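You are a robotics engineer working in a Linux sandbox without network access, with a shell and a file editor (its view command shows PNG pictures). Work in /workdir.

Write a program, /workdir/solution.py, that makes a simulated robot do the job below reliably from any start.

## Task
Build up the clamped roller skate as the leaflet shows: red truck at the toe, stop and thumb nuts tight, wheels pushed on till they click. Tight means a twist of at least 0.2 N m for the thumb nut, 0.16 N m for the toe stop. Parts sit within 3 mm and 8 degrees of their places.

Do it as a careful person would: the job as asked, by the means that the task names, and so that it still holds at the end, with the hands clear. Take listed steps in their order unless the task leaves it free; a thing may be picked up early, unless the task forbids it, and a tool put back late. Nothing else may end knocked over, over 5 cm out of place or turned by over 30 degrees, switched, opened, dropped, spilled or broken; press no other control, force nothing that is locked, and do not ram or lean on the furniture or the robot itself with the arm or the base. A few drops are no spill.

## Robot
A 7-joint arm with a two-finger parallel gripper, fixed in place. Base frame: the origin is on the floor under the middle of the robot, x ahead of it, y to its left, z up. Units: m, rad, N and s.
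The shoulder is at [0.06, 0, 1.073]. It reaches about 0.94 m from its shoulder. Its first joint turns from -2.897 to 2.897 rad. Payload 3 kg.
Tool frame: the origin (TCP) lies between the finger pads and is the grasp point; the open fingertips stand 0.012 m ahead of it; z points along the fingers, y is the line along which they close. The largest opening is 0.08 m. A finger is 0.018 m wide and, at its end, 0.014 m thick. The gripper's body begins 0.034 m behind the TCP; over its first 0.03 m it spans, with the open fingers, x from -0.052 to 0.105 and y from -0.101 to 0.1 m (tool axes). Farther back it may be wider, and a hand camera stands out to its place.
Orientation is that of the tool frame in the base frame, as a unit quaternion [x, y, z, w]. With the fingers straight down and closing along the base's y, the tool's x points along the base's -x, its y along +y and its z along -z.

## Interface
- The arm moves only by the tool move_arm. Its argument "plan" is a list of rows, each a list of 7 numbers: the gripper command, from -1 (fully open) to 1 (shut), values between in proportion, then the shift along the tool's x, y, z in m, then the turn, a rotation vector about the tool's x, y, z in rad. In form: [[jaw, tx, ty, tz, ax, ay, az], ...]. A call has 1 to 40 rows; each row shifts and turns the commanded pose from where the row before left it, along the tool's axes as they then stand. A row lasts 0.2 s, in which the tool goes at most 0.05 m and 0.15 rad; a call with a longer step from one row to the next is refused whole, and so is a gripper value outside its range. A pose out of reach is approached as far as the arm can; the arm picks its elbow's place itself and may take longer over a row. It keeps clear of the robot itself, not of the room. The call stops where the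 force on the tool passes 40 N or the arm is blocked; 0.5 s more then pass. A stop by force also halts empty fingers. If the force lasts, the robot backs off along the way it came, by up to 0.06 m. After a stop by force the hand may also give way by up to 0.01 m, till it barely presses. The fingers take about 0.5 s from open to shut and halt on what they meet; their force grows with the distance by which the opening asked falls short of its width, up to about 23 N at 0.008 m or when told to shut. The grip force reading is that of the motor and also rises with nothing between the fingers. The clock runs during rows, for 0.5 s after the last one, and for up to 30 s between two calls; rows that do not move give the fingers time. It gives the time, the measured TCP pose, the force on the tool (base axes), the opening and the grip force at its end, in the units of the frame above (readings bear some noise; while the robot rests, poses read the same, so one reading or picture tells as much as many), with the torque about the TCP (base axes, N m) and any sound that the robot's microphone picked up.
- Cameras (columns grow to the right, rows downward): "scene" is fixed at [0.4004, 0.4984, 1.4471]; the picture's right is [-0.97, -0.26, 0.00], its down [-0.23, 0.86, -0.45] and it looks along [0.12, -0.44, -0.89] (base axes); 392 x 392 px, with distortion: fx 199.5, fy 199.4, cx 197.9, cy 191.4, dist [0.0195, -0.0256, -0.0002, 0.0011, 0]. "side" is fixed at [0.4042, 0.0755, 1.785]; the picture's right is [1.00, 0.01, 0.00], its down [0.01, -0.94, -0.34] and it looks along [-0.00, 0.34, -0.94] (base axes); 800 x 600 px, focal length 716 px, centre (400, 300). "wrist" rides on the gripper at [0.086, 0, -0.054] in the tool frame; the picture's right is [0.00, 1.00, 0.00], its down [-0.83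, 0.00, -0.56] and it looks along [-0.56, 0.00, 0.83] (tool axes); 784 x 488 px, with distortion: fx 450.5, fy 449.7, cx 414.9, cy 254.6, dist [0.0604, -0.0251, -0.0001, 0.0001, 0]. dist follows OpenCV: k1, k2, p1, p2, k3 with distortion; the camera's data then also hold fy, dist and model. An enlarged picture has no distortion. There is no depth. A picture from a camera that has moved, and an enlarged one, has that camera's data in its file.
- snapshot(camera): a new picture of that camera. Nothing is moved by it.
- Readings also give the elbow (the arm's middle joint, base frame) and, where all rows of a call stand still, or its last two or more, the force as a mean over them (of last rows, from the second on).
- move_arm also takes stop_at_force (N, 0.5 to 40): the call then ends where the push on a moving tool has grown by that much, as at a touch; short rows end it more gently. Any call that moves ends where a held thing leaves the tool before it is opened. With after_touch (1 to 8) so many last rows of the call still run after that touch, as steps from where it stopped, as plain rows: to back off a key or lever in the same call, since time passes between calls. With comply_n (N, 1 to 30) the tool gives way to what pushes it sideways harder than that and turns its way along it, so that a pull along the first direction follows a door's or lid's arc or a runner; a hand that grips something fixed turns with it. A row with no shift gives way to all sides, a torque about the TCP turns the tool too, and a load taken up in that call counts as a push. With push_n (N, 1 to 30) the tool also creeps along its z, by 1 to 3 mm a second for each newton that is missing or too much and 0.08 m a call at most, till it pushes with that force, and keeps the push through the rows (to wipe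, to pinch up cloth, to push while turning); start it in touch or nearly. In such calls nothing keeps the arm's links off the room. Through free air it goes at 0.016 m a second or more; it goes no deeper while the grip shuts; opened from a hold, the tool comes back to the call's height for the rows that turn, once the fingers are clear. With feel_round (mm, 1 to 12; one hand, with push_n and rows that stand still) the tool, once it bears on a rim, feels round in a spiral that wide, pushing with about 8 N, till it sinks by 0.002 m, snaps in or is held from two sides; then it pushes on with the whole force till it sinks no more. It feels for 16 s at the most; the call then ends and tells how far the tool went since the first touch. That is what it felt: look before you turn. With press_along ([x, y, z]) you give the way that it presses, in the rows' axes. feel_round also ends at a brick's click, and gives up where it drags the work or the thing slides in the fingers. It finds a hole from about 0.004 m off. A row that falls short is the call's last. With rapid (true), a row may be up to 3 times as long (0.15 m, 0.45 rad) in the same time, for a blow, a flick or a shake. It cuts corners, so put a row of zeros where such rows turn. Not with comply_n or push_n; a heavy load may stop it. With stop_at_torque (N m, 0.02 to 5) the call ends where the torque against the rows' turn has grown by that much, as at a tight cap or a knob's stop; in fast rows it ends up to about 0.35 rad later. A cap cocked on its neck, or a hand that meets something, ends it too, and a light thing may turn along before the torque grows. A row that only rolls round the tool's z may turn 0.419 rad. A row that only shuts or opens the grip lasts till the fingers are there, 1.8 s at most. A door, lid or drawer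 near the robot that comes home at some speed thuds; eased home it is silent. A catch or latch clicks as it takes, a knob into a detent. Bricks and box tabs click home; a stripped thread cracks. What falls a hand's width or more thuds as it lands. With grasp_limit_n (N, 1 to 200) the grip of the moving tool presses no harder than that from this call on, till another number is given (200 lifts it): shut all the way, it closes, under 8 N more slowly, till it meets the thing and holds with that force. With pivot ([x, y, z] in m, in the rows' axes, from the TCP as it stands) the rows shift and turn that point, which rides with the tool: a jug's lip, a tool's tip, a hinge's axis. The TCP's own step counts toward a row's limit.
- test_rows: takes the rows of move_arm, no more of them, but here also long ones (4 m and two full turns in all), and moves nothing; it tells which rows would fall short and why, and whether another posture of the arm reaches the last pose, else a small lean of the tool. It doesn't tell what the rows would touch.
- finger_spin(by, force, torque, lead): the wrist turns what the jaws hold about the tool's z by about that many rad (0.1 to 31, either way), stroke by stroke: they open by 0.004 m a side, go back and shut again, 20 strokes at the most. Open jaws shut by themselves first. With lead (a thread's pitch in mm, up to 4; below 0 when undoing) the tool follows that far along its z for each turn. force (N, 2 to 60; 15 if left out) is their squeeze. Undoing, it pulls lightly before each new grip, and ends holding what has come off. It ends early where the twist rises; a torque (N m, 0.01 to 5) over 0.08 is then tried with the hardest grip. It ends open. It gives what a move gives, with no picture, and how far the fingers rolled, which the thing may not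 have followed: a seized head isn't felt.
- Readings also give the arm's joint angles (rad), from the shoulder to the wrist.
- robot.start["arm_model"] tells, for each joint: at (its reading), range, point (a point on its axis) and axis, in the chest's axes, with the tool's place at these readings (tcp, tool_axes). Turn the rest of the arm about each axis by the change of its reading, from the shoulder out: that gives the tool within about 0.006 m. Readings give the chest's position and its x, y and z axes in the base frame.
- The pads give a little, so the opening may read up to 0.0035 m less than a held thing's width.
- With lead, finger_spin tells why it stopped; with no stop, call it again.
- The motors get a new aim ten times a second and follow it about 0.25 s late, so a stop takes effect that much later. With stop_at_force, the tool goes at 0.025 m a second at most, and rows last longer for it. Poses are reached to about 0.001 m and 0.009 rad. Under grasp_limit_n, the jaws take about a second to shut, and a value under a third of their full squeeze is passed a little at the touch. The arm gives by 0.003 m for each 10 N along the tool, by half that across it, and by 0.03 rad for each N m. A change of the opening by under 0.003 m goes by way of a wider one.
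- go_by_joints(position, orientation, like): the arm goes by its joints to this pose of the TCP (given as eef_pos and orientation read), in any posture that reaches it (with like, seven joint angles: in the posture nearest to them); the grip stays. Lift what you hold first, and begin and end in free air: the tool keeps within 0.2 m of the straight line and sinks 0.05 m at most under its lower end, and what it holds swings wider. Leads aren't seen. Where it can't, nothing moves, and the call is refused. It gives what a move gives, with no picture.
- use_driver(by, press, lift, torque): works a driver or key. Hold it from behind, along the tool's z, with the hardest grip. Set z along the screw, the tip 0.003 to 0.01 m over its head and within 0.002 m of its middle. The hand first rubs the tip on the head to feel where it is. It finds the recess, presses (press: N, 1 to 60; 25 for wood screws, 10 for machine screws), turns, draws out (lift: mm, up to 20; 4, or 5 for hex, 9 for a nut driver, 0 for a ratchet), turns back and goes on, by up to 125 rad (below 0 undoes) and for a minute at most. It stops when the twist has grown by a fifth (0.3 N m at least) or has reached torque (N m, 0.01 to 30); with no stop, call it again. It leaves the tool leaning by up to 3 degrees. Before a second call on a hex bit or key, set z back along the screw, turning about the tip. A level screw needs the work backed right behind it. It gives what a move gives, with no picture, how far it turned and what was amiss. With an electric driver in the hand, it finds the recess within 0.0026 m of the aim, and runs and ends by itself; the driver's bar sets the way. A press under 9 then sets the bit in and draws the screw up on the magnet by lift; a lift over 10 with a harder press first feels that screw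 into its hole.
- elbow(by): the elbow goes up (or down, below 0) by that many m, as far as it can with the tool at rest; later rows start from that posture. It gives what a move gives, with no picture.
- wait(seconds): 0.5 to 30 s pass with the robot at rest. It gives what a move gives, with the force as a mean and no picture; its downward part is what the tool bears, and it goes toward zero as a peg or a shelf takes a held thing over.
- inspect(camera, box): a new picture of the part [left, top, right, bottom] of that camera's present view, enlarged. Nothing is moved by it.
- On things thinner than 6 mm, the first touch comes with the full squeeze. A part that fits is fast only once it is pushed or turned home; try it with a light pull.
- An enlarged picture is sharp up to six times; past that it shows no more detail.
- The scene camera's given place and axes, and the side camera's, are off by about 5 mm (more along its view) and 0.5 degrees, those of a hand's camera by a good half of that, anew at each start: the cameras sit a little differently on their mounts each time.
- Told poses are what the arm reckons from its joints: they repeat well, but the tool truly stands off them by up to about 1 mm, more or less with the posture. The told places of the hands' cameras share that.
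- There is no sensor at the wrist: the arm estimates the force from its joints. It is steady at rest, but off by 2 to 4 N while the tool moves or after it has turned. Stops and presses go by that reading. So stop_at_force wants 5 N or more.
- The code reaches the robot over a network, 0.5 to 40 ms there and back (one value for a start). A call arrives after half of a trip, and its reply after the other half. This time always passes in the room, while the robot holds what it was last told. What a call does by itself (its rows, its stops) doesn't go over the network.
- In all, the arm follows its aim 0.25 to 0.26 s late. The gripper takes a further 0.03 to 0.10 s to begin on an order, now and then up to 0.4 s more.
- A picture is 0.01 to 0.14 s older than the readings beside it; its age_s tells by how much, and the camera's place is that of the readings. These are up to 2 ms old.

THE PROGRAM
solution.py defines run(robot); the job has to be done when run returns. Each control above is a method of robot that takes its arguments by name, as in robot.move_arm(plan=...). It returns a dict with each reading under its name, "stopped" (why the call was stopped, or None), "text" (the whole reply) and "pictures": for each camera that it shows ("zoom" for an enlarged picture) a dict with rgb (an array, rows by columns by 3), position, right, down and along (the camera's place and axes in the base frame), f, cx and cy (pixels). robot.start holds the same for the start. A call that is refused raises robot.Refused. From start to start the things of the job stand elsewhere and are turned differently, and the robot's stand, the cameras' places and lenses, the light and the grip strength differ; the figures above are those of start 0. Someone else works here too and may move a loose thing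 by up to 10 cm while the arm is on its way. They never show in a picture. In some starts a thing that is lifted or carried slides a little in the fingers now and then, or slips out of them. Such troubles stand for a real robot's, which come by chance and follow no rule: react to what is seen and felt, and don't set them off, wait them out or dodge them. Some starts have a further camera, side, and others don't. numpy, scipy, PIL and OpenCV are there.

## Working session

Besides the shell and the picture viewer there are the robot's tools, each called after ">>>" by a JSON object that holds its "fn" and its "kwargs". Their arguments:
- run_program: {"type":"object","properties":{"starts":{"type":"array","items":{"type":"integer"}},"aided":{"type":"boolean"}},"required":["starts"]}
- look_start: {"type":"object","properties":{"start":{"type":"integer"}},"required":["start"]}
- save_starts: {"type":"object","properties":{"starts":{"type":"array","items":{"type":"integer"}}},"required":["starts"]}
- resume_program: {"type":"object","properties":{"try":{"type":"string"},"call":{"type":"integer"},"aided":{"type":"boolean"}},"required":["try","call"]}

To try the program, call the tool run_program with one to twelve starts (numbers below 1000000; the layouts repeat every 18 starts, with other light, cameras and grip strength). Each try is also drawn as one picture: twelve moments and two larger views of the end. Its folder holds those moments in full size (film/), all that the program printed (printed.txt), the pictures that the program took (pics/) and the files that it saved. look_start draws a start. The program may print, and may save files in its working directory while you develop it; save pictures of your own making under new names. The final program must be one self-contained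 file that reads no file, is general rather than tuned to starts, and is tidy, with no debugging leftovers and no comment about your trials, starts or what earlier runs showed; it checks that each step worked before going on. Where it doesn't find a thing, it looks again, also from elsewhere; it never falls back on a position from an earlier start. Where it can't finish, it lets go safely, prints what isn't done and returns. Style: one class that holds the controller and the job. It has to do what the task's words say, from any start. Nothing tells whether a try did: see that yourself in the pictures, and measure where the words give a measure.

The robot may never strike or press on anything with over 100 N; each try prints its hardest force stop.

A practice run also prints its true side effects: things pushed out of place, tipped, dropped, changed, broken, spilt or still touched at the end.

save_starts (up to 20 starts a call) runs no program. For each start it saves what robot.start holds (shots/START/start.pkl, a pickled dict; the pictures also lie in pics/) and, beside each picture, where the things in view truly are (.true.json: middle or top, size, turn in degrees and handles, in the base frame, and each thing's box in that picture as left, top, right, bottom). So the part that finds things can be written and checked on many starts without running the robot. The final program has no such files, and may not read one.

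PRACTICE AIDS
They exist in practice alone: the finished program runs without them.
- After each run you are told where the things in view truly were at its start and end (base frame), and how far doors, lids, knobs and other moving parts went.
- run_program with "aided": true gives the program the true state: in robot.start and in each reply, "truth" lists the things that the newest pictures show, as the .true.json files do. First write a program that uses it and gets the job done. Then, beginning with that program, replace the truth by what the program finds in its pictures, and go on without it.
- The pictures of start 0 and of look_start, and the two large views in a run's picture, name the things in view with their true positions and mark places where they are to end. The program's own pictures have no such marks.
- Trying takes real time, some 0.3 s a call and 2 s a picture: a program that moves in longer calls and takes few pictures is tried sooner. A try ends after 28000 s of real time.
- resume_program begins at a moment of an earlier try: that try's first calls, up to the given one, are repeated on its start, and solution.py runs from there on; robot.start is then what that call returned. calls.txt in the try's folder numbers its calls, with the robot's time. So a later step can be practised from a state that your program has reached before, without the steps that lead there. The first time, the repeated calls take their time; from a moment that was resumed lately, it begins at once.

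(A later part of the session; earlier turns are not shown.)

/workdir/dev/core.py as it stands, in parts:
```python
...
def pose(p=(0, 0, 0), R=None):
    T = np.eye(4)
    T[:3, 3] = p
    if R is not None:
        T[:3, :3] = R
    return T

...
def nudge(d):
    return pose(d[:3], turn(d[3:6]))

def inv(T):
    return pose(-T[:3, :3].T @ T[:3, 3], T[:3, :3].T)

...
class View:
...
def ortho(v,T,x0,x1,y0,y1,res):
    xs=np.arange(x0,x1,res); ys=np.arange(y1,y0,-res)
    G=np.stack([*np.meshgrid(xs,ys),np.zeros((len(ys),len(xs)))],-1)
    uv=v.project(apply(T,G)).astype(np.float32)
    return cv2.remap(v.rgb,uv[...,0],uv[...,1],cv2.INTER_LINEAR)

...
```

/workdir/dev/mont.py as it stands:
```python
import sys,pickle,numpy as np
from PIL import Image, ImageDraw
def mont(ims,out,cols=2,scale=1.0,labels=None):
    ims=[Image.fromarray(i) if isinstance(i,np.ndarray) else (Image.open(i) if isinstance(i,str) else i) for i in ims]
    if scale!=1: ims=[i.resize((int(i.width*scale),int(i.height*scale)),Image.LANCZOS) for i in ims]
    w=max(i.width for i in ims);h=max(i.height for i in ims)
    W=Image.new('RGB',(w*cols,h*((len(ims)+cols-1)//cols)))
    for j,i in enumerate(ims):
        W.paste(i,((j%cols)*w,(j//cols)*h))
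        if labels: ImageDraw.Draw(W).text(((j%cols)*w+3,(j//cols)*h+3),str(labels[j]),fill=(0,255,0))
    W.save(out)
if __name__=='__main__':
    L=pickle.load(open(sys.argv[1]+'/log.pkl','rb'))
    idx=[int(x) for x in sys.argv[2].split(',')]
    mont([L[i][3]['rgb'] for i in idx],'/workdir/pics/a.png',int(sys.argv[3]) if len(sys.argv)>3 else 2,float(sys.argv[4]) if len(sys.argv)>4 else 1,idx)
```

```bash
cd /workdir; sed -e "s/the commanded pose now lies on the row's line, as far along as the tool got//g" -e "s/the force on the tool changed by as much as was asked/F/g" runs/008_start0/printed.txt | cut -c1-210 | head -100
```

```text
hop 0.0 [-0.02  0.    0.02 -0.    0.01  0.   -0.  ] [ 0.1  0.1  0.2  1.1  2.6 -0.5] 2.1 None
time_s: 2.1
eef_pos: [0.3501, 0.3001, 1.0502]
orientation: [-0.383, 0.924, -0.001, -0.001]
contact_force: [-2.8, 1.2, -4.8]
moment: [-0.07, -0.43, 0.23]
finger_gap: 0.08
grip_force: 0.0
joint angles: [0.782, -0.368, 0.021, 2.515, 0.007, 0.998, 0.012]
elbow: [0.0329, -0.0252, 1.3981]
chest position: [0.0001, -0.0, 1.0732]
chest axes: [[1.0, 0.0001, 0.0], [-0.0001, 1.0, 0.0], [0.0, 0.0, 1.0]]
grip 0.08 0.08 0.1 [-2.8, 1.5, -3.7] ['mean force: [-2.79, 1.45, -3.89]']
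grip 0.04 0.04 0.1 [-2.8, 1.8, -3.8] ['mean force: [-2.7, 1.67, -3.78]']
grip 0.02 0.02 0.1 [-2.7, 1.6, -3.7] ['mean force: [-2.69, 1.67, -3.83]']
hop 0.0 [ 0.03  0.   -0.03 -0.    0.01  0.   -0.01] [ 0.1  0.1 -0.1 -1.   3.9 -3.5] 2.5 None
grip 0.04 0.04 0.1 [0.4, 0.0, -1.9] ['mean force: [0.37, 0.27, -1.7]']
near [ 0.5  0.8  0.7  2.9 -3.4 -5.5] [-2.5, 2.0, -2.7] 0.04 None []
near2 [-0.2 -0.8 -0.8 -5.3 -3.4  4.7] [0.8, -1.5, 1.1] 0.04 None []
grip 0 0.0248 23.3 [1.1, -1.9, 0.9] ['mean force: [0.9, -1.76, 0.9]']
hop 0.0 [-0.02 -0.    0.02  0.   -0.   -0.    0.  ] [-0.5  0.1 -0.2 -4.5  0.3  1.4] 1.4 None
hover [ 0.9 -0.   0.2  4.5 -0.3 -0.5] [0.3, -0.6, -0.6] 0.0248 None []
hover2 [-0.3 -0.4  0.   4.5 -0.3 -0.5] [0.0, -0.3, 0.9] 0.0248 None []
insert [-0.4  0.1  0.2 -2.2 -5.2 -2.3] [0.9, -1.8, 0.3] 0.0248 None []
grip 0.036 0.0358 0.0 [1.2, -0.7, 0.5] ['mean force: [1.02, -0.87, 0.64]']
hop 0.0 [ 0.02 -0.   -0.02 -0.   -0.   -0.    0.  ] [ 0.2  0.2  0.1  0.3 -4.5 -0.3] 3.0 None
grip 0.04 0.0398 0.1 [-4.0, 1.0, -3.7] ['mean force: [-3.97, 1.08, -3.68]']
near [ 0.6  0.1 93.2  5.1 -8.6 -0.3] [-3.5, 0.9, -3.0] 0.0384 stopped in row 5: the force on the tool passed its limit at 40 N (the readings are from after the stop); the commanded pose is now the measured one 
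near2 [ 4.000e-01  1.000e-01  1.232e+02  1.400e+00 -7.100e+00 -3.000e-01] [-1.4, -2.1, 1.2] 0.04 stopped in row 1: F;  ['stops so far: 1, the hardest at 40 N', "stopped in row 1: F; "]
grip 0 0.0 17.9 [0.1, -0.5, -0.6] ['mean force: [-0.53, -0.97, 0.08]', 'stops so far: 1, the hardest at 40 N']
hop 0.0 [-0.04  0.    0.05 -0.   -0.02  0.    0.01] [-0.5 -0.2 -0.2  1.1  2.6  1.4] 2.9 None
hover [ 0.7  0.4 -0.1 -1.1 -2.6 -0.5] [2.2, -1.6, 3.4] 0.0 None ['stops so far: 1, the hardest at 40 N']
hover2 [-0.3  0.1  0.1 -2.2 -5.2 -0.5] [2.2, -1.8, 3.2] 0.0 None ['stops so far: 1, the hardest at 40 N']
insert [-0.2  0.1 44.7  1.5 -3.7 -0.5] [0.4, 1.6, 0.5] 0.0 stopped in row 1: F;  ['stops so far: 1, the hardest at 40 N', "stopped in row 1: F; "]
grip 0.036 0.036 0.1 [-0.4, 0.9, 0.7] ['mean force: [-0.17, 1.35, 0.73]', 'stops so far: 1, the hardest at 40 N']
hop 0.0 [-0.02 -0.    0.02 -0.   -0.01  0.    0.01] [-0.4  0.1 -0.2 -1.3 -6.2  3.5] 3.1 None
grip 0.03 0.03 0.0 [-2.6, 3.5, -2.7] ['mean force: [-2.67, 3.57, -2.88]', 'stops so far: 1, the hardest at 40 N']
near [ 1.  -1.1  0.3  0.3  4.5 -3.7] [-3.7, 3.6, -2.9] 0.03 None ['stops so far: 1, the hardest at 40 N']
near2 [ 0.5  0.3 -0.6  0.3  4.5 -3.7] [-0.2, -0.2, 1.0] 0.03 None ['stops so far: 1, the hardest at 40 N']
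grip 0 0.0156 22.8 [0.0, 0.5, 0.4] ['mean force: [0.07, 0.47, 0.63]', 'stops so far: 1, the hardest at 40 N']
hop 0.0 [ 0.01  0.   -0.01 -0.    0.    0.   -0.  ] [-0.3  0.4  0.3 -0.8 -1.8  0.5] 1.8 None
hover [ 0.3 -0.6 -0.3 -0.8 -1.8  0.5] [0.4, 0.9, -0.7] 0.0154 None ['stops so far: 1, the hardest at 40 N']
hover2 [ 0.4 -0.5 -0.1 -0.8 -1.8  0.5] [0.5, 0.8, -0.8] 0.0154 None ['stops so far: 1, the hardest at 40 N']
insert [-0.   0.4 -0.2 -0.8 -1.8  0.5] [-2.4, -0.2, -0.1] 0.0154 None ['stops so far: 1, the hardest at 40 N']
grip 0.026 0.0264 0.1 [-1.0, -1.9, 0.7] ['mean force: [-1.74, -1.45, 0.77]', 'stops so far: 1, the hardest at 40 N']
hop 0.0 [ 0. -0. -0.  0. -0. -0. -0.] [-0.1  0.3 -0.1  1.8 -0.8 -0.3] 2.3 None
grip 0.04 0.0404 0.0 [0.9, -1.1, 0.2] ['mean force: [0.97, -1.13, 0.05]', 'stops so far: 1, the hardest at 40 N']
near [ 8.4 -0.2 34.5 14.  -8.  22. ] [-0.8, -2.8, -0.3] 0.0404 stopped in row 6: the force on the tool passed its limit at 81 N (the readings are from after the stop); the commanded pose is now the measured one
near2 [ 9.  -1.4 57.1 16.3 -2.4 22. ] [-0.2, -0.8, -0.2] 0.0404 stopped in row 1: F;  ['stops so far: 2, the hardest at 81 N', "stopped in row 1: F; "]
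grip 0 0.0 15.8 [1.7, -3.7, -0.3] ['mean force: [1.28, -3.26, -0.39]', 'stops so far: 2, the hardest at 81 N']
hop 0.0 [-0.06  0.    0.06 -0.   -0.02  0.    0.02] [-0.1  0.5 -0.1  3.7  1.5 -0.5] 3.1 None
hover [ 0.5  0.2 -0.4 -5.5 -2.3 -0.5] [5.4, -3.3, 2.4] 0.0 None ['stops so far: 2, the hardest at 81 N']
hover2 [-0.2 -0.4  0.4  1.1  2.6 -0.5] [4.0, -1.0, 2.0] 0.0 None ['stops so far: 2, the hardest at 81 N']
insert [-0.3 -0.4 27.4  1.1  2.6 -0.5] [-1.0, 0.4, 0.9] 0.0 stopped in row 1: the force on the tool passed its limit at 40 N (the readings are from after the stop); the commanded pose is now the measured one ['
grip 0.036 0.036 0.0 [-1.6, 1.3, 0.7] ['mean force: [-1.25, 0.96, 0.78]', 'stops so far: 3, the hardest at 81 N']
hop 0.0 [-0.01  0.    0.01 -0.01 -0.01  0.01  0.01] [0.1 0.8 0.2 0.9 4.4 0.8] 2.0 None
grip 0.04 0.04 0.0 [1.8, -0.3, 0.4] ['mean force: [1.99, -1.03, 0.14]', 'stops so far: 3, the hardest at 81 N']
near [ 1.   1.1  0.5  0.5 -1.9  0.8] [0.4, -1.6, 1.6] 0.04 None ['stops so far: 3, the hardest at 81 N']
near2 [-0.8 -0.8 -0.5  1.9  0.5  0.8] [-0.1, 1.2, -1.2] 0.04 None ['stops so far: 3, the hardest at 81 N']
grip 0 0.0246 23.3 [0.0, -0.4, -0.8] ['mean force: [-0.14, -0.08, -1.28]', 'stops so far: 3, the hardest at 81 N']
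hop 0.0 [-0.02 -0.    0.02  0.   -0.01 -0.    0.  ] [-0.7  0.4 -0.5  1.8  0.8 -2.3] 1.2 None
hover [ 1.1 -0.3  0.8  0.8 -1.8 -2.3] [-0.2, 1.8, -0.6] 0.0236 None ['stops so far: 3, the hardest at 81 N']
hover2 [-0.2  0.3 -0.7  0.   0.   7.7] [0.9, 2.0, -1.3] 0.0236 None ['stops so far: 3, the hardest at 81 N']
insert [-0.   0.3 14.6  0.   0.   7.7] [-1.1, -0.9, 1.9] 0.0236 stopped in row 1: F;  ['stops so far: 3, the hardest at 81 N', "stopped in row 1: F; "]
grip 0.036 0.0356 0.0 [-1.1, -0.8, 0.9] ['mean force: [-1.13, -0.95, 0.97]', 'stops so far: 3, the hardest at 81 N']
hop 0.0 [-0.04  0.    0.04 -0.   -0.01  0.01  0.01] [-0.1 -0.1  0.4 -0.8  4.4  0.2] 2.0 None
grip 0.04 0.0396 0.0 [-2.6, -0.1, -2.4] ['mean force: [-2.77, -0.09, -2.47]', 'stops so far: 3, the hardest at 81 N']
near [ 0.4  1.4 -0.3  2.  -6.   1.4] [-1.1, 0.2, -1.8] 0.0396 None ['stops so far: 3, the hardest at 81 N']
near2 [ 0.9  0.2  0.3  2.  -6.   3. ] [-2.0, 0.5, 0.2] 0.0396 None ['stops so far: 3, the hardest at 81 N']
grip 0 0.0254 23.1 [-0.5, 1.4, 0.1] ['mean force: [-1.15, 1.04, 0.13]', 'stops so far: 3, the hardest at 81 N']
hop 0.0 [-0.01 -0.    0.01  0.   -0.   -0.   -0.  ] [ 0.9 -1.2 -0.3 -2.9 -3.4 -0.5] 1.9 None
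hover [-0.9  0.7 -0.2  1.8  0.8 -0.5] [-0.1, -0.5, 1.8] 0.0254 None ['stops so far: 3, the hardest at 81 N']
hover2 [-0.5  0.1  0.1  1.8  0.8 -0.5] [0.7, -1.3, 1.6] 0.0254 None ['stops so far: 3, the hardest at 81 N']
insert [-0.2  0.1 14.5  1.8  0.8  1.4] [-1.4, 1.1, 0.6] 0.0252 stopped in row 1: F;  ['stops so far: 3, the hardest at 81 N', "stopped in row 1: F; "]
['mean force: [3.26, -4.65, 4.52]', 'stops so far: 3, the hardest at 81 N', 'fingers rolled: 17.628', 'strokes: 7'] None [0.522, 0.4116, 0.9403] 0.0396 165.2 1.868
['mean force: [3.86, -2.03, 3.2]', 'stops so far: 3, the hardest at 81 N', 'fingers rolled: 15.533', 'strokes: 6'] None [0.5215, 0.4122, 0.9376] 0.0404 224.9 1.724
['mean force: [-2.28, 0.37, -2.15]', 'stops so far: 3, the hardest at 81 N', 'fingers rolled: 8.046', 'strokes: 6', 'stopped: the twist at the wrist rose to the torque asked for'] the twist at the wrist rose to
['mean force: [-2.21, 2.41, -2.25]', 'stops so far: 3, the hardest at 81 N', 'fingers rolled: 3.176', 'strokes: 4', 'stopped: the twist at the wrist rose to the torque asked for'] the twist at the wrist rose to
hop 0.0 [-0.15 -0.    0.14  0.    0.01 -0.   -0.01] [-0.3 -0.4 -0.3 -2.5  3.7  4.5] 3.7 None
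grip 0.075 0.075 0.1 [3.6, -4.1, 3.5] ['mean force: [3.77, -4.12, 3.32]', 'stops so far: 3, the hardest at 81 N']
near [ 0.8 -1.2  0.4  3.7  2.5 -7.2] [6.2, -4.7, 4.0] 0.075 None ['stops so far: 3, the hardest at 81 N']
near2 [ 1.2 -0.7 29.5  1.5 10.7 -8.9] [-0.9, -0.8, 3.4] 0.075 stopped in row 1: F;  ['stops so far: 3, the hardest at 81 N', "stopped in row 1: F; "]
grip 0 0.0 17.4 [0.0, 1.2, 21.2] ['mean force: [-1.82, 0.33, 15.7]', 'stops so far: 3, the hardest at 81 N']
hop 0.0 [-0.01 -0.    0.01  0.   -0.   -0.    0.01] [ 0.2 -0.   0.   0.8  1.8  3.1] 1.8 None
hover [ 0.2  0.2  0.2  2.2 -5.2 -4. ] [-1.6, 0.9, 0.6] 0.0 None ['stops so far: 3, the hardest at 81 N']
hover [ 0.1  0.1 -0.1 -2.9  3.4 -4. ] [-1.1, -0.5, 1.1] 0.0 None ['stops so far: 3, the hardest at 81 N']
push [ 9.9 -9.2  3.4 -8.9 -0.6 15.7] [18.3, -13.8, 4.8] 0.0 None ['stops so far: 3, the hardest at 81 N']
grip 0.075 0.0748 0.0 [0.6, 1.0, 0.6] ['mean force: [0.61, 0.67, 0.61]', 'stops so far: 3, the hardest at 81 N']
```

```bash
cd /workdir; python3 dev/mont.py runs/008_start0 0,3,4,6,8,11,12,14,16 3 0.66
```

```text
(no output)
```

View /workdir/pics/a.png

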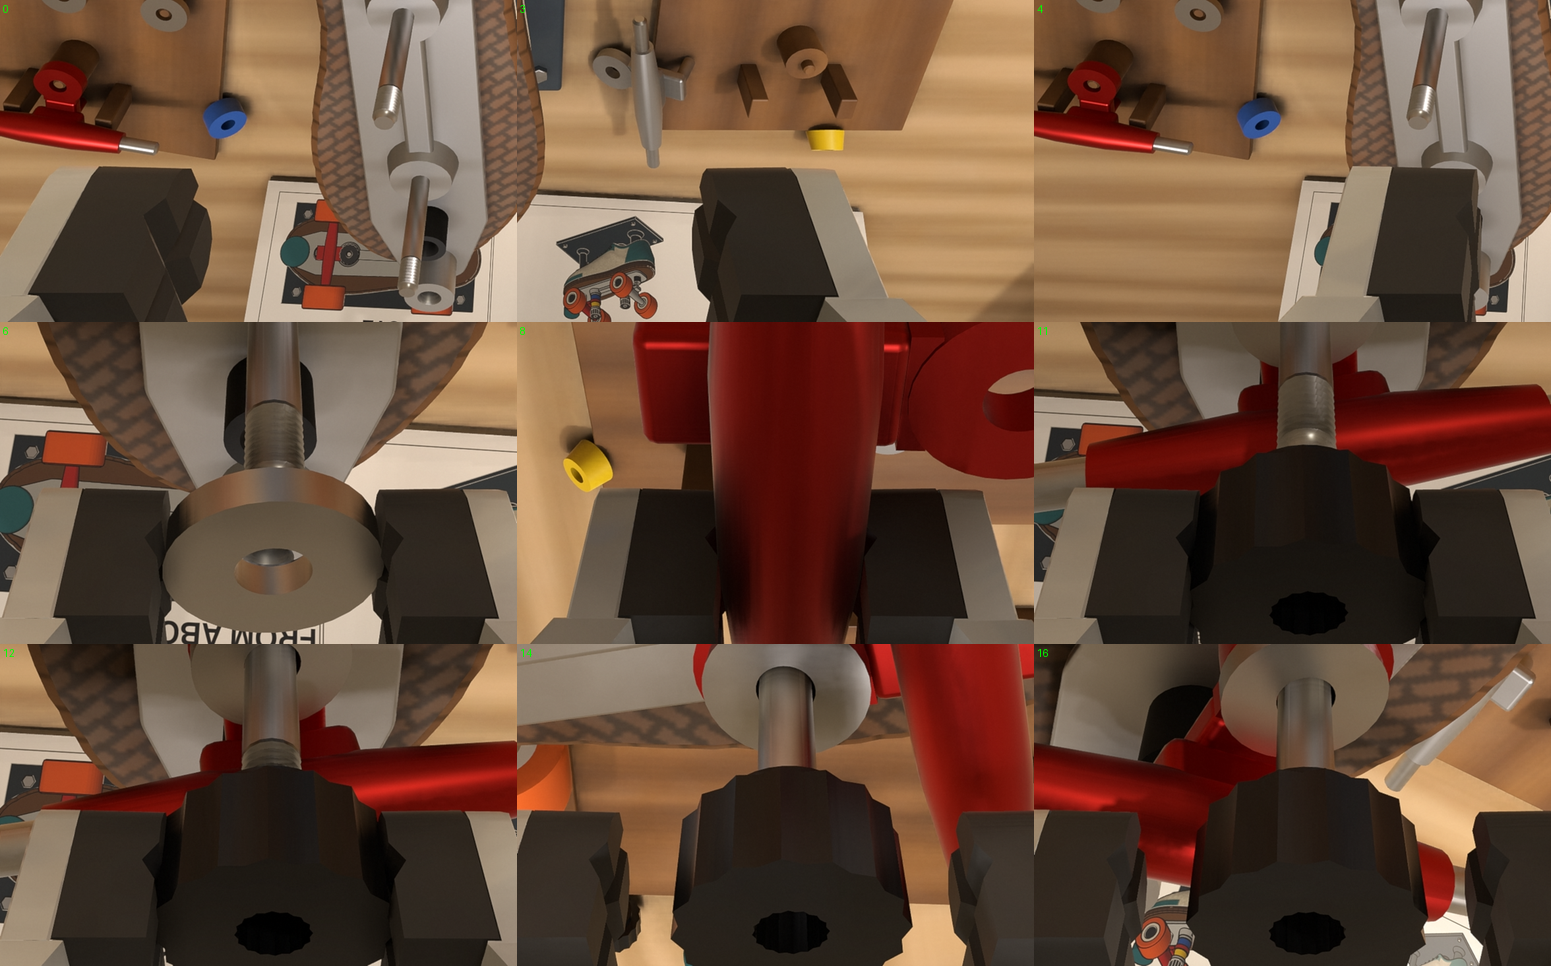

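```bash
cd /workdir; cat > dev/m4.py <<'E'
import sys; sys.path.insert(0,'/workdir/dev')
from m2 import *
mount,_=pickle.load(open('dev/m2.pkl','rb'))
L=pickle.load(open('runs/008_start0/log.pkl','rb'))
Ms=np.array([inv(l[1])@View(l[3]).told for l in L]); M=pose(Ms[:,:3,3].mean(0),Rotation.from_matrix(Ms[:,:3,:3]).mean().as_matrix()); print(M.round(5),Ms[:,:3,3].std(0))
print((M@nudge(mount)).round(5))
ims=[]
for i,g in enumerate((.08,.08,.04,.04,.02,.02)):
    v=View(L[i][3]); v.T=M@nudge(mount); s=1 if i%2 else -1
    o=ortho(v,pose([.009,s*g/2,0],np.column_stack([Y*s,Z,X])),-.004,.018,-.008,.016,0.00005); o=(255*(o/255.)**.6).astype(np.uint8)
    for x in range(-4,18,2): cv2.line(o,((x+4)*20,0),((x+4)*20,479),(0,255,0) if x%10 else (255,0,0),1)
    for z in range(-8,16,2): cv2.line(o,(0,(16-z)*20),(439,(16-z)*20),(0,255,0) if z%10 else (255,0,0),1)
    ims.append(o)
mont(ims,'pics/a.png',3)
E
python3 dev/m4.py
```

```text
[[ 9.0000e-04 -8.2668e-01 -5.6268e-01  8.5870e-02]
 [ 1.0000e+00  1.0300e-03  9.0000e-05 -1.9000e-04]
 [ 5.0000e-04 -5.6268e-01  8.2668e-01 -5.4080e-02]
 [ 0.0000e+00  0.0000e+00  0.0000e+00  1.0000e+00]] [0.00016965 0.00034505 0.00014131]
[[-8.7000e-04 -8.2947e-01 -5.5856e-01  8.1210e-02]
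 [ 9.9999e-01  1.1500e-03 -3.2700e-03 -1.5800e-03]
 [ 3.3500e-03 -5.5856e-01  8.2946e-01 -4.8330e-02]
 [ 0.0000e+00  0.0000e+00  0.0000e+00  1.0000e+00]]
```

View /workdir/pics/a.png

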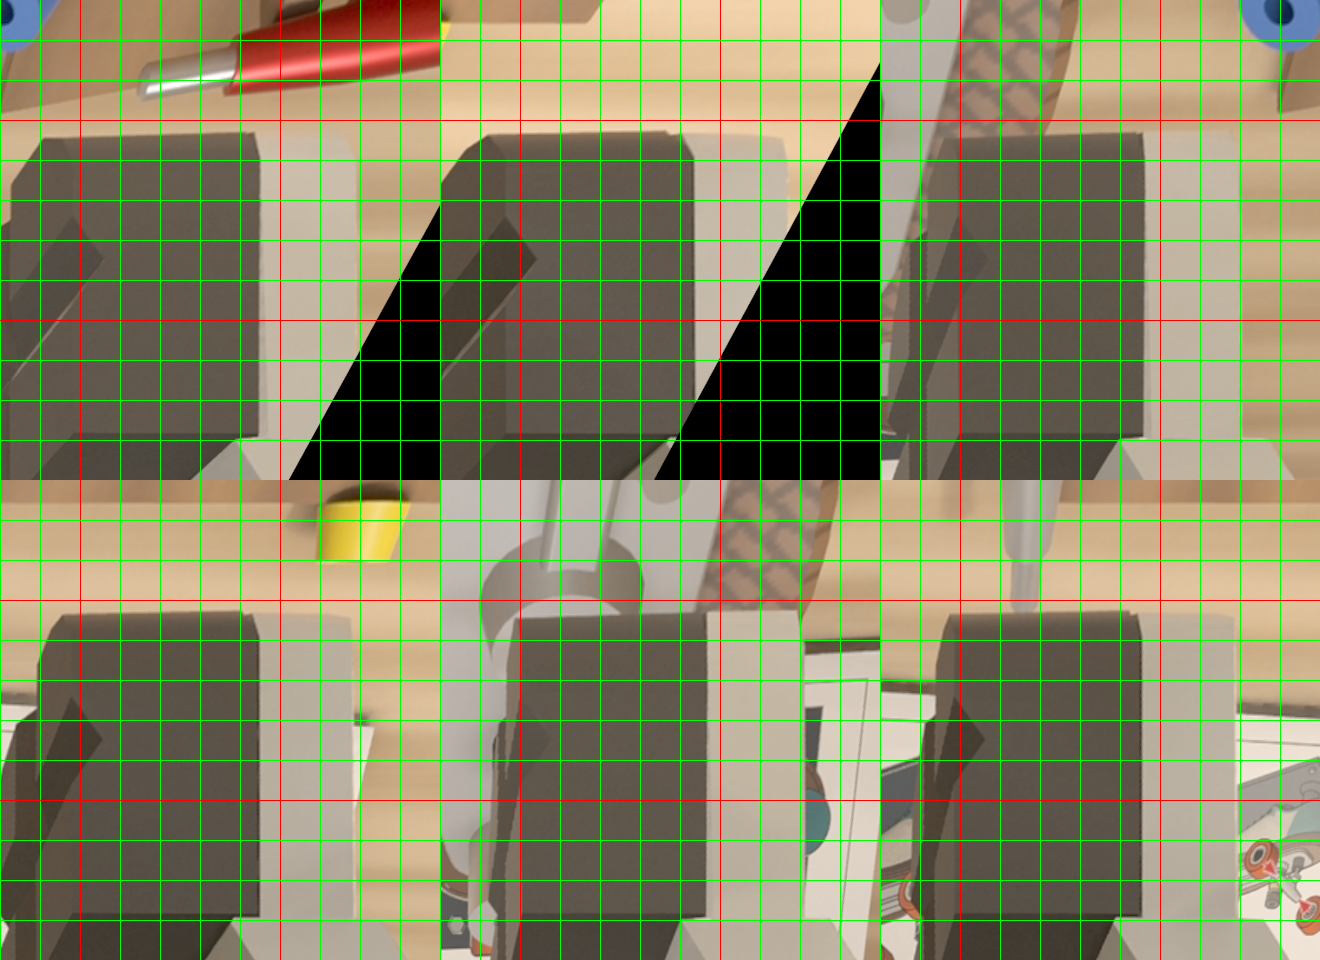

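```bash
mkdir -p /workdir/src; cd /workdir; cat > src/1_geometry.py <<'E'
"""Builds up the clamped roller skate in the leaflet's order.

Things are found by fitting edge models of them to pictures of the wrist camera, which is first
calibrated on the skate and the fingers. Grips and paths are chosen with a clearance model of the
hand. Each part is measured again in the fingers before it is set down, and looked at afterwards.
"""
from itertools import combinations, product
from types import SimpleNamespace as Record

import cv2
import numpy as np
from scipy import fft
from scipy.spatial import ConvexHull
from scipy.spatial.transform import Rotation

MM = 0.001
DEG = np.pi / 180
X, Y, Z = np.eye(3)


# ------------------------------------------------------------------------------------------ poses

def unit(v):
    v = np.asarray(v, float)
    return v / (np.linalg.norm(v, axis=-1, keepdims=True) + 1e-12)


def length(v):
    return np.linalg.norm(v, axis=-1)


def angle(a, b):
    return np.arccos(np.clip(unit(a) @ unit(b), -1, 1))


def pose(place=(0, 0, 0), rotvec=(0, 0, 0)):
    T = np.eye(4)
    T[:3, :3], T[:3, 3] = cv2.Rodrigues(np.asarray(rotvec, float))[0], place
    return T


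def turned(rotvec):
    return pose(rotvec=rotvec)


def frame(place, z, x=X):
    """The pose whose z is as given and whose x is as near to the given one as it can be."""
    z = unit(z)
    y = unit(np.cross(z, x if length(np.cross(z, x)) > 1e-3 else np.roll(x, 1)))
    T = pose(place)
    T[:3, :3] = np.column_stack([np.cross(y, z), y, z])
    return T


def inv(T):
    B = np.eye(4)
    B[:3, :3], B[:3, 3] = T[:3, :3].T, -T[:3, :3].T @ T[:3, 3]
    return B


def apply(T, points):
    return np.asarray(points) @ T[:3, :3].T + T[:3, 3]


def rotvec_of(T):
    return Rotation.from_matrix(T[:3, :3]).as_rotvec()


def heading(yaw):
    return np.array([np.cos(yaw), np.sin(yaw), 0.0])


def hand_down(place, yaw):
    """The tool pose with the fingers straight down and the camera looking toward yaw."""
    return frame(place, -Z, -heading(yaw))


# ----------------------------------------------------------------------------------------- shapes

def circle(r, z, at=(0, 0), n=32):
    a = np.arange(n) * 2 * np.pi / n
    return np.column_stack([at[0] + r * np.cos(a), at[1] + r * np.sin(a), np.full(n, z)]) * MM


def lathe(profile, at=(0, 0), n=32):
    return np.vstack([circle(r, z, at, n) for r, z in profile])


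def block(xs, ys, zs):
    return np.array(list(product(xs, ys, zs))) * MM


def prism(outline, *heights):
    return np.array([(x, y, z) for z in heights for x, y in outline]) * MM


def mirrored(half):
    return half + [(x, -y) for x, y in half[::-1] if y]


def loop(points):
    return np.stack([points, np.roll(points, 1, 0)], 1)


def along_lines(lines, step):
    """Evenly spaced points on straight lines, with the lines' directions."""
    run = lines[:, 1] - lines[:, 0]
    size = length(run)
    total = np.cumsum(size)
    s = np.arange(step / 2, total[-1], step)
    k = np.searchsorted(total, s)
    return lines[k, 1] - run[k] * ((total[k] - s) / size[k])[:, None], unit(run)[k]


def make_piece(points):
    """A convex piece: its corners, its faces' planes, and its edges with the faces beside them."""
    hull = ConvexHull(points)
    ends, faces = [], []
    for f, (corners, others) in enumerate(zip(hull.simplices, hull.neighbors)):
        for k, g in enumerate(others):
            if f < g and hull.equations[f, :3] @ hull.equations[g, :3] < 0.99999:
                ends.append(points[np.delete(corners, k)])
                faces.append(hull.equations[[f, g]])
    faces, centre = np.array(faces), (points.min(0) + points.max(0)) / 2
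    return Record(corners=points[hull.vertices], triangles=points[hull.simplices], ends=np.array(ends),
                  planes=np.unique(hull.equations.round(6), axis=0), faces=faces, centre=centre,
                  sharp=(faces[:, 0, :3] * faces[:, 1, :3]).sum(1) < 0.8, radius=length(points - centre).max())


def skin_of(pieces, step):
    """Points all over the pieces' faces, about step apart."""
    points = []
    for a, b, c in np.vstack([p.triangles for p in pieces]):
        n = int(max(length(b - a), length(c - a), length(c - b)) / step * 1.3) + 1
        i, j = np.nonzero(np.add.outer(np.arange(n + 1), np.arange(n + 1)) <= n)
        points.append(a + np.outer(i / n, b - a) + np.outer(j / n, c - a))
    points = np.vstack([p.corners for p in pieces] + points)
    return points[np.unique(np.round(points / step), axis=0, return_index=True)[1]]


def make_shape(pieces, marks=(), step=3 * MM):
    """A union of convex pieces. marks are lines on its faces, each set with the face's normal."""
    pieces = [make_piece(p) for p in pieces]
    corners = np.vstack([p.corners for p in pieces])
    centre = (corners.min(0) + corners.max(0)) / 2
    return Record(pieces=pieces, marks=marks, corners=corners, centre=centre,
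                  radius=length(corners - centre).max(), skin=skin_of(pieces, step))


def hides(shape, T, points, eye):
    """Which of the points the shape, standing at T, hides from the eye."""
    back = inv(T)
    points, eye = apply(back, points), apply(back, eye)
    rays, hidden = unit(points - eye), np.zeros(len(points), bool)
    for piece in shape.pieces:
        middle = piece.centre - eye
        near = ~hidden & (middle @ middle - (rays @ middle) ** 2 < piece.radius ** 2)
        if near.any():
            a = points[near] @ piece.planes[:, :3].T + piece.planes[:, 3] + 0.15 * MM
            b = piece.planes[:, :3] @ eye + piece.planes[:, 3] + 0.15 * MM
            t = a / np.where(a == b, 1e-12, a - b)
            hidden[near] = np.where(b <= a, t, 0).max(1).clip(0) < np.where(b > a, t, 1).min(1).clip(None, 1)
    return hidden


def contour(shape, eye, step):
    """Points and directions of the edges that show from the eye, all in the shape's frame."""
    lines = [m for m, normal in shape.marks if unit(eye - m[0, 0]) @ normal > 0.15]
    for piece in shape.pieces:
        front = piece.faces[..., :3] @ eye + piece.faces[..., 3] > 0
        lines.append(piece.ends[(front[:, 0] != front[:, 1]) | (piece.sharp & front[:, 0])])
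    points, runs = along_lines(np.vstack(lines), step)
    seen = ~hides(shape, np.eye(4), points, eye)
    return points[seen], runs[seen]


E
cat > src/2_models.py <<'E'
# ------------------------------------------------------------------------- the things (sizes in mm)

# The skate's frame lies on its plate midway between the kingpins, with x toward the toe.
KINGPIN, CUP, BOSS = 47, 87, 122
PIN_TOP, BOSS_TOP, TABLE = 60.8, 19.3, -130.2
PLATE = mirrored([(-107.5, 12), (-105.5, 18), (-101.5, 22), (-95.5, 23.6), (90, 27.4), (128, 14), (134, 9), (137, 0)])
SOLE = [(-134, 0), (-131, 15), (-120, 28), (-100, 34), (-60, 38), (-20, 41), (20, 47), (50, 50), (70, 48.5), (90, 43),
        (108, 33), (122, 21), (134, 4), (135, -10), (131, -23), (120, -36), (100, -47), (65, -51.5), (20, -47),
        (-15, -39), (-45, -36.5), (-75, -37), (-100, -35), (-120, -28), (-131, -15)]
SKATE = make_shape(
    [lathe(profile, (end * x, 0)) for end in (1, -1) for x, profile in (
        (KINGPIN, [(16, 0), (13.5, 10.3)]), (KINGPIN, [(4, 10.3), (4, PIN_TOP - 1.2), (3, PIN_TOP)]),
        (CUP, [(9.5, 0), (9.5, 16.3)]))]
    + [lathe([(12.5, 0), (12, BOSS_TOP)], (BOSS, 0)), prism(PLATE, 0, -5)],
    [(loop(circle(r, z, (x, 0))), Z) for r, z, x in ((6.1, 16.3, CUP), (6.1, 16.3, -CUP), (5.7, BOSS_TOP, BOSS))])

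# Edges of the left and right finger pads in the tool's frame, with the hand wide open.
PAD_EDGES = Record(pieces=[], marks=[
    (np.array([[(8.5, side * 49.3, -4), (8.5, side * 49.3, 7)], [(8.5, side * 41, 9.58), (8.5, side * 48, 9.78)]]) * MM, X)
    for side in (1, -1)])


E
cat > src/3_vision.py <<'E'
# --------------------------------------------------------------------------------------- pictures

def make_view(picture, correction):
    """An undistorted picture with the pose of its camera, as told and as corrected."""
    K = np.array([[picture['f'], 0, picture['cx'] - 0.5],
                  [0, picture.get('fy', picture['f']), picture['cy'] - 0.5], [0, 0, 1]])
    rgb = np.ascontiguousarray(picture['rgb'], np.uint8)
    if picture.get('dist') is not None:
        maps = cv2.initUndistortRectifyMap(K, np.array(picture['dist'], float), None, K, rgb.shape[1::-1], cv2.CV_32FC1)
        rgb = cv2.remap(rgb, *maps, cv2.INTER_CUBIC, borderMode=cv2.BORDER_REPLICATE)
    told = frame(picture['position'], picture['along'], picture['right'])
    tones = np.log(cv2.GaussianBlur(rgb.astype(np.float32), (0, 0), 0.9) + 12)
    return Record(focal=K.diagonal()[:2], middle=K[:2, 2], size=np.array(rgb.shape[1::-1]), rgb=rgb, tones=tones,
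                  told=told, T=told @ correction, screens=[])


def project(view, points):
    c = (np.asarray(points) - view.T[:3, 3]) @ view.T[:3, :3]
    return c[..., :2] / np.maximum(c[..., 2:], 1e-3) * view.focal + view.middle


def ray(view, uv):
    return unit(view.T[:3, :3] @ np.append((uv - view.middle) / view.focal, 1))


def inside(view, uv, border=3):
    return ((uv > border) & (uv < view.size - 1 - border)).all(-1)


def sample(image, uv):
    uv = uv.astype(np.float32)
    return cv2.remap(image, uv[..., 0], uv[..., 1], cv2.INTER_LINEAR, borderMode=cv2.BORDER_REPLICATE)


def find_edges(image, uv, normal, reach):
    """How far along each normal the likeliest step in the image lies (px), and how high it is."""
    s = np.linspace(-1, 1, 21) * reach
    gap = max(1.0, reach / 8)
    line = uv[:, None] + normal[:, None] * s[:, None]
    across, aside = normal[:, None] * gap, normal[:, None, ::-1] * [gap, -gap]
    step = sum(sample(image, line + aside * k + across) - sample(image, line + aside * k - across) for k in (-1, 1))
    g = length(step.reshape(len(uv), len(s), -1)) / 2
    peak = (g[:, 1:-1] >= g[:, :-2]) & (g[:, 1:-1] >= g[:, 2:])
    k = np.argmax(peak * np.sqrt(g[:, 1:-1]) * np.exp(-0.7 * (s[1:-1] / reach) ** 2), 1) + 1
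    i = np.arange(len(uv))
    a, b, c = g[i, k - 1], g[i, k], g[i, k + 1]
    fine = np.clip(0.5 * (a - c) / np.minimum(a - 2 * b + c, -1e-6), -0.5, 0.5)
    return s[k] + fine * (s[1] - s[0]), b * peak[i, k - 1]


def edge_errors(shape, T, view, image, reach, step, screens=()):
    """The offsets (m) of the picture's edges from those of the shape at T, and their derivatives
    by a shift and turn of the shape and of the camera, each in its own frame."""
    eye = view.T[:3, 3]
    local, runs = contour(shape, apply(inv(T), eye), step)
    points = apply(T, local)
    uv = project(view, points)
    seen = inside(view, uv)
    for other, at in [*view.screens, *screens]:
        if seen.any():
            seen[seen] = ~hides(other, at, points[seen], eye)
    if seen.sum() < 5:
        return None
    local, runs, points, uv = local[seen], runs[seen], points[seen], uv[seen]
    normal = unit(project(view, points + runs @ T[:3, :3].T * 1e-4) - uv)[:, ::-1] * [1, -1]
    c = apply(inv(view.T), points)
    scale = view.focal[0] / c[:, 2]
    reach_px = max(2.5, reach * scale.mean())
    offset, height = find_edges(image, uv, normal, reach_px)
    slope = np.column_stack([normal, -(normal * c[:, :2]).sum(1) / c[:, 2]])
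    own = slope @ view.T[:3, :3].T @ T[:3, :3]
    strength = np.clip((height - 0.03) / 0.15, 0, 1)
    return Record(offset=offset / scale, weight=strength / (1 + (offset / (0.4 * reach_px)) ** 2) ** 2,
                  by_shape=np.hstack([own, np.cross(local, own)]), by_camera=-np.hstack([slope, np.cross(c, slope)]),
                  support=strength * np.exp(-(offset / max(1.0, 0.25 * reach_px)) ** 2), share=seen.mean())


def search_flat(views, lines, where, half, yaws, cell, channel=lambda view: view.tones):
    """The best matches of a level outline near the pose where, as (score, pose), best first."""
    n = fft.next_fast_len(int(2 * (half + length(lines).max()) / cell))
    ticks = (np.arange(2 * n) - n + 0.5) * cell / 2
    grid = apply(where, np.stack([*np.meshgrid(ticks, ticks), np.zeros((2 * n, 2 * n))], -1))
    field = np.zeros((n, n), np.complex64)
    for view in views:
        uv = project(view, grid)
        flat = sample(channel(view), uv).reshape(2 * n, 2 * n, -1)
        down, right = np.gradient(flat, axis=(0, 1))
        edge = ((right + 1j * down) ** 2).sum(-1) * inside(view, uv)
        edge /= abs(edge) + 0.003
        parts = cv2.GaussianBlur(np.dstack([edge.real, edge.imag]).astype(np.float32), (0, 0), 1.5)
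        field += cv2.resize(parts, (n, n), interpolation=cv2.INTER_AREA) @ [1, 1j]
    spectrum, (points, runs) = fft.fft2(field), along_lines(lines, cell / 2)
    points, runs = points[:, :2] @ [1, 1j], runs[:, :2] @ [1, 1j]
    spots = ticks[::2] + cell / 4
    best, best_yaw = np.full((n, n), -1.0), np.zeros((n, n))
    for yaw in yaws:
        at, kernel = points * np.exp(1j * yaw) / cell, np.zeros((n, n), np.complex64)
        np.add.at(kernel, (np.rint(at.imag).astype(int), np.rint(at.real).astype(int)), -(runs * np.exp(1j * yaw)) ** 2)
        score = fft.ifft2(spectrum * fft.fft2(kernel).conj()).real / len(points) / len(views)
        best_yaw[score > best] = yaw
        best = np.maximum(best, score)
    best[np.maximum.outer(abs(spots), abs(spots)) > half] = -1
    rows, cols = np.nonzero((best == cv2.dilate(best, np.ones((5, 5)))) & (best > 0))
    order = np.argsort(-best[rows, cols])[:30]
    return [(best[r, c], where @ pose([spots[c], spots[r], 0], Z * best_yaw[r, c]))
            for r, c in zip(rows[order], cols[order])]


def calibrate(views, skate, mount, reaches):
    """Fits the skate's pose and the correction of the camera's pose to the views.
    Returns both, and the share of the skate's edges that the pictures bear out."""
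    error = np.zeros(6)
    prior = np.diag((0.3 * MM / np.array([1, 1, 1, 1e-5, 1e-5, 1, 0.003, 0.003, 0.005, 0.006, 0.006, 0.006])) ** 2)
    for reach in reaches:
        normal, pull, support = prior.copy(), -prior @ np.r_[np.zeros(6), error], [0.0]
        for view in views:
            view.T = view.told @ pose(error[:3], error[3:])
            for shape, T, step in ((SKATE, skate, 2 * MM), (PAD_EDGES, view.told @ inv(mount), 0.7 * MM)):
                e = edge_errors(shape, T, view, view.tones, reach if shape is SKATE else min(reach, 3 * MM), step,
                                () if shape is SKATE else None or ())
                if e and (shape is SKATE or reach < 2.5 * MM):
                    J = np.hstack([e.by_shape * (shape is SKATE), e.by_camera])
                    normal += 0.05 * J.T @ (J * e.weight[:, None])
                    pull += 0.05 * J.T @ (e.weight * e.offset)
                    support += list(e.support) * (shape is SKATE)
        change = np.linalg.solve(normal, pull)
        skate, error = skate @ pose(change[:3], Z * change[5]), error + change[6:]
    return skate, pose(error[:3], error[3:]), np.mean(support)


E
cat > src/4_arm.py <<'E'
# ---------------------------------------------------------------------------------------- the arm

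def forward(arm, q):
    """The tool's pose, its Jacobian and the joints' places at the joint angles q."""
    T, axes, places = arm.chest, [], []
    for axis, point, change in zip(arm.axes, arm.points, q - arm.at):
        axes.append(T[:3, :3] @ axis)
        places.append(apply(T, point))
        link = turned(axis * change)
        link[:3, 3] = point - link[:3, :3] @ point
        T = T @ link
    T, axes, places = T @ arm.tool, np.array(axes), np.array(places)
    return T, np.vstack([np.cross(axes, T[:3, 3] - places).T, axes.T]), places


def posture_for(arm, T, seed=None):
    """Joint angles with the elbow high and off the limits that put the tool at T, or None."""
    low, high = arm.limits.T + [[0.06], [-0.06]]
    high[1], low[3] = 1.45, 0.62
    q = seed
    if seed is None:
        toward = T[:3, 3] - 0.2 * T[:3, 2] - apply(arm.chest, arm.points[0])
        swing, middle = np.arctan2(toward[1], toward[0]), arm.limits[6].mean()
        roll = swing - np.arctan2(T[0, 1] + T[1, 0], T[0, 0] - T[1, 1]) + np.pi
        q = np.array([swing, 0.3, 0, 1.9, 0, 1, (roll - middle + np.pi) % (2 * np.pi) - np.pi + middle])
    q, free = np.clip(q, low, high), np.array([1, 1, 0.05, 1, 1, 1, 1])
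    for _ in range(30):
        now, J, _ = forward(arm, q)
        miss = np.r_[T[:3, 3] - now[:3, 3], rotvec_of(T @ inv(now))]
        if abs(miss).max() < 1e-3:
            return q if abs(q[2]) < 0.8 else None
        weight = free
        for _ in range(2):
            step = weight * (J.T @ np.linalg.solve((J * weight) @ J.T + 1e-4 * np.eye(6), miss))
            weight = free * ~(((q <= low) & (step < 0)) | ((q >= high) & (step > 0)))
        q = np.clip(q + step / max(1, abs(step).max() / 0.4), low, high)
    return None


E
cat > dev/gather.py <<'E'
import pickle
class Job:
    def __init__(self, robot):
        self.robot=robot; m=robot.start['arm_model']; st=robot.start
        self.arm=Record(chest=frame(st['chest position'],st['chest axes'][2],st['chest axes'][0]),axes=np.array(m['axis']),points=np.array(m['point']),at=np.array(m['at']),limits=np.array(m['range']),tool=frame(m['tcp'],m['tool_axes'][2],m['tool_axes'][0]))
        self.note(st); self.aim=self.tool; self.log=[]; self.mounts=[]; self.correction=np.eye(4)
    def note(self,r):
        self.last=r; self.tool=pose(r['eef_pos'],Rotation.from_quat(r['orientation']).as_rotvec())
    def hop(self,T):
        q=posture_for(self.arm,T)
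        if q is None: print('unreachable'); return False
        self.note(self.robot.go_by_joints(position=T[:3,3].tolist(),orientation=Rotation.from_matrix(T[:3,:3]).as_quat().tolist(),like=q.tolist())); self.aim=T
        return True
    def look(self,tag,box=None):
        r=self.robot.snapshot(camera='wrist') if box is None else self.robot.inspect(camera='wrist',box=box)
        p=r['pictures']['wrist' if box is None else 'zoom']; v=make_view(p,self.correction)
        self.mounts.append(inv(self.tool)@v.told); self.log.append((tag,self.tool,None,p,r.get('truth'))); return v
    def run(self):
        for yaw in (0.45,-0.4,1.3):
            self.hop(hand_down(heading(yaw)*.42+Z*1.15,yaw)); v=self.look('sweep')
            hits=search_flat([v],np.vstack([loop(prism(PLATE,0)),loop(prism(SOLE,0))]),pose(heading(yaw)*.62+Z*.868),.33,np.arange(0,360,3)*DEG,3*MM)
            print([round(h[0],3) for h in hits[:4]])
            S,c,sup=calibrate([v],hits[0][1]@pose([0,0,.002]),self.mounts[0],np.array([6,4,3,2,1.5])*MM); print(sup)
            if sup>.35: break
        yaw=np.arctan2(S[1,0],S[0,0]); V=[v]
        for x,y,z,a in ((-.15,0,.2,0),(-.16,-.15,.18,0),(0.0,-.15,.15,90),(0.04,.09,.2,90),(-.16,.15,.18,0),(0.0,.15,.15,-90),(0.04,-.09,.2,-90)):
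            for k in (1,.8,.6,.4):
                if self.hop(hand_down(apply(S,[x,y,z]),yaw+a*DEG*k)): break
            V.append(self.look('survey'))
        M=np.array(self.mounts); M=pose(M[:,:3,3].mean(0),Rotation.from_matrix(M[:,:3,:3]).mean().as_rotvec())
        S,c,sup=calibrate(V,S,M,np.array([6,4,3,2,1.5,1,1,.7])*MM); print('skate',S[:3,3].round(4),np.degrees(np.arctan2(S[1,0],S[0,0])).round(2),(c[:3,3]*1000).round(2),(rotvec_of(c)*1000).round(1),round(sup,2))
        pickle.dump(self.log,open('log.pkl','wb')); pickle.dump((S,c,M),open('cal.pkl','wb'))
def run(robot): Job(robot).run()
E
cat src/[1-4]*.py dev/gather.py > solution.py; python3 -c "
import time;t=time.time()
import solution;print(time.time()-t)"
```

```text
2.4394893646240234
```

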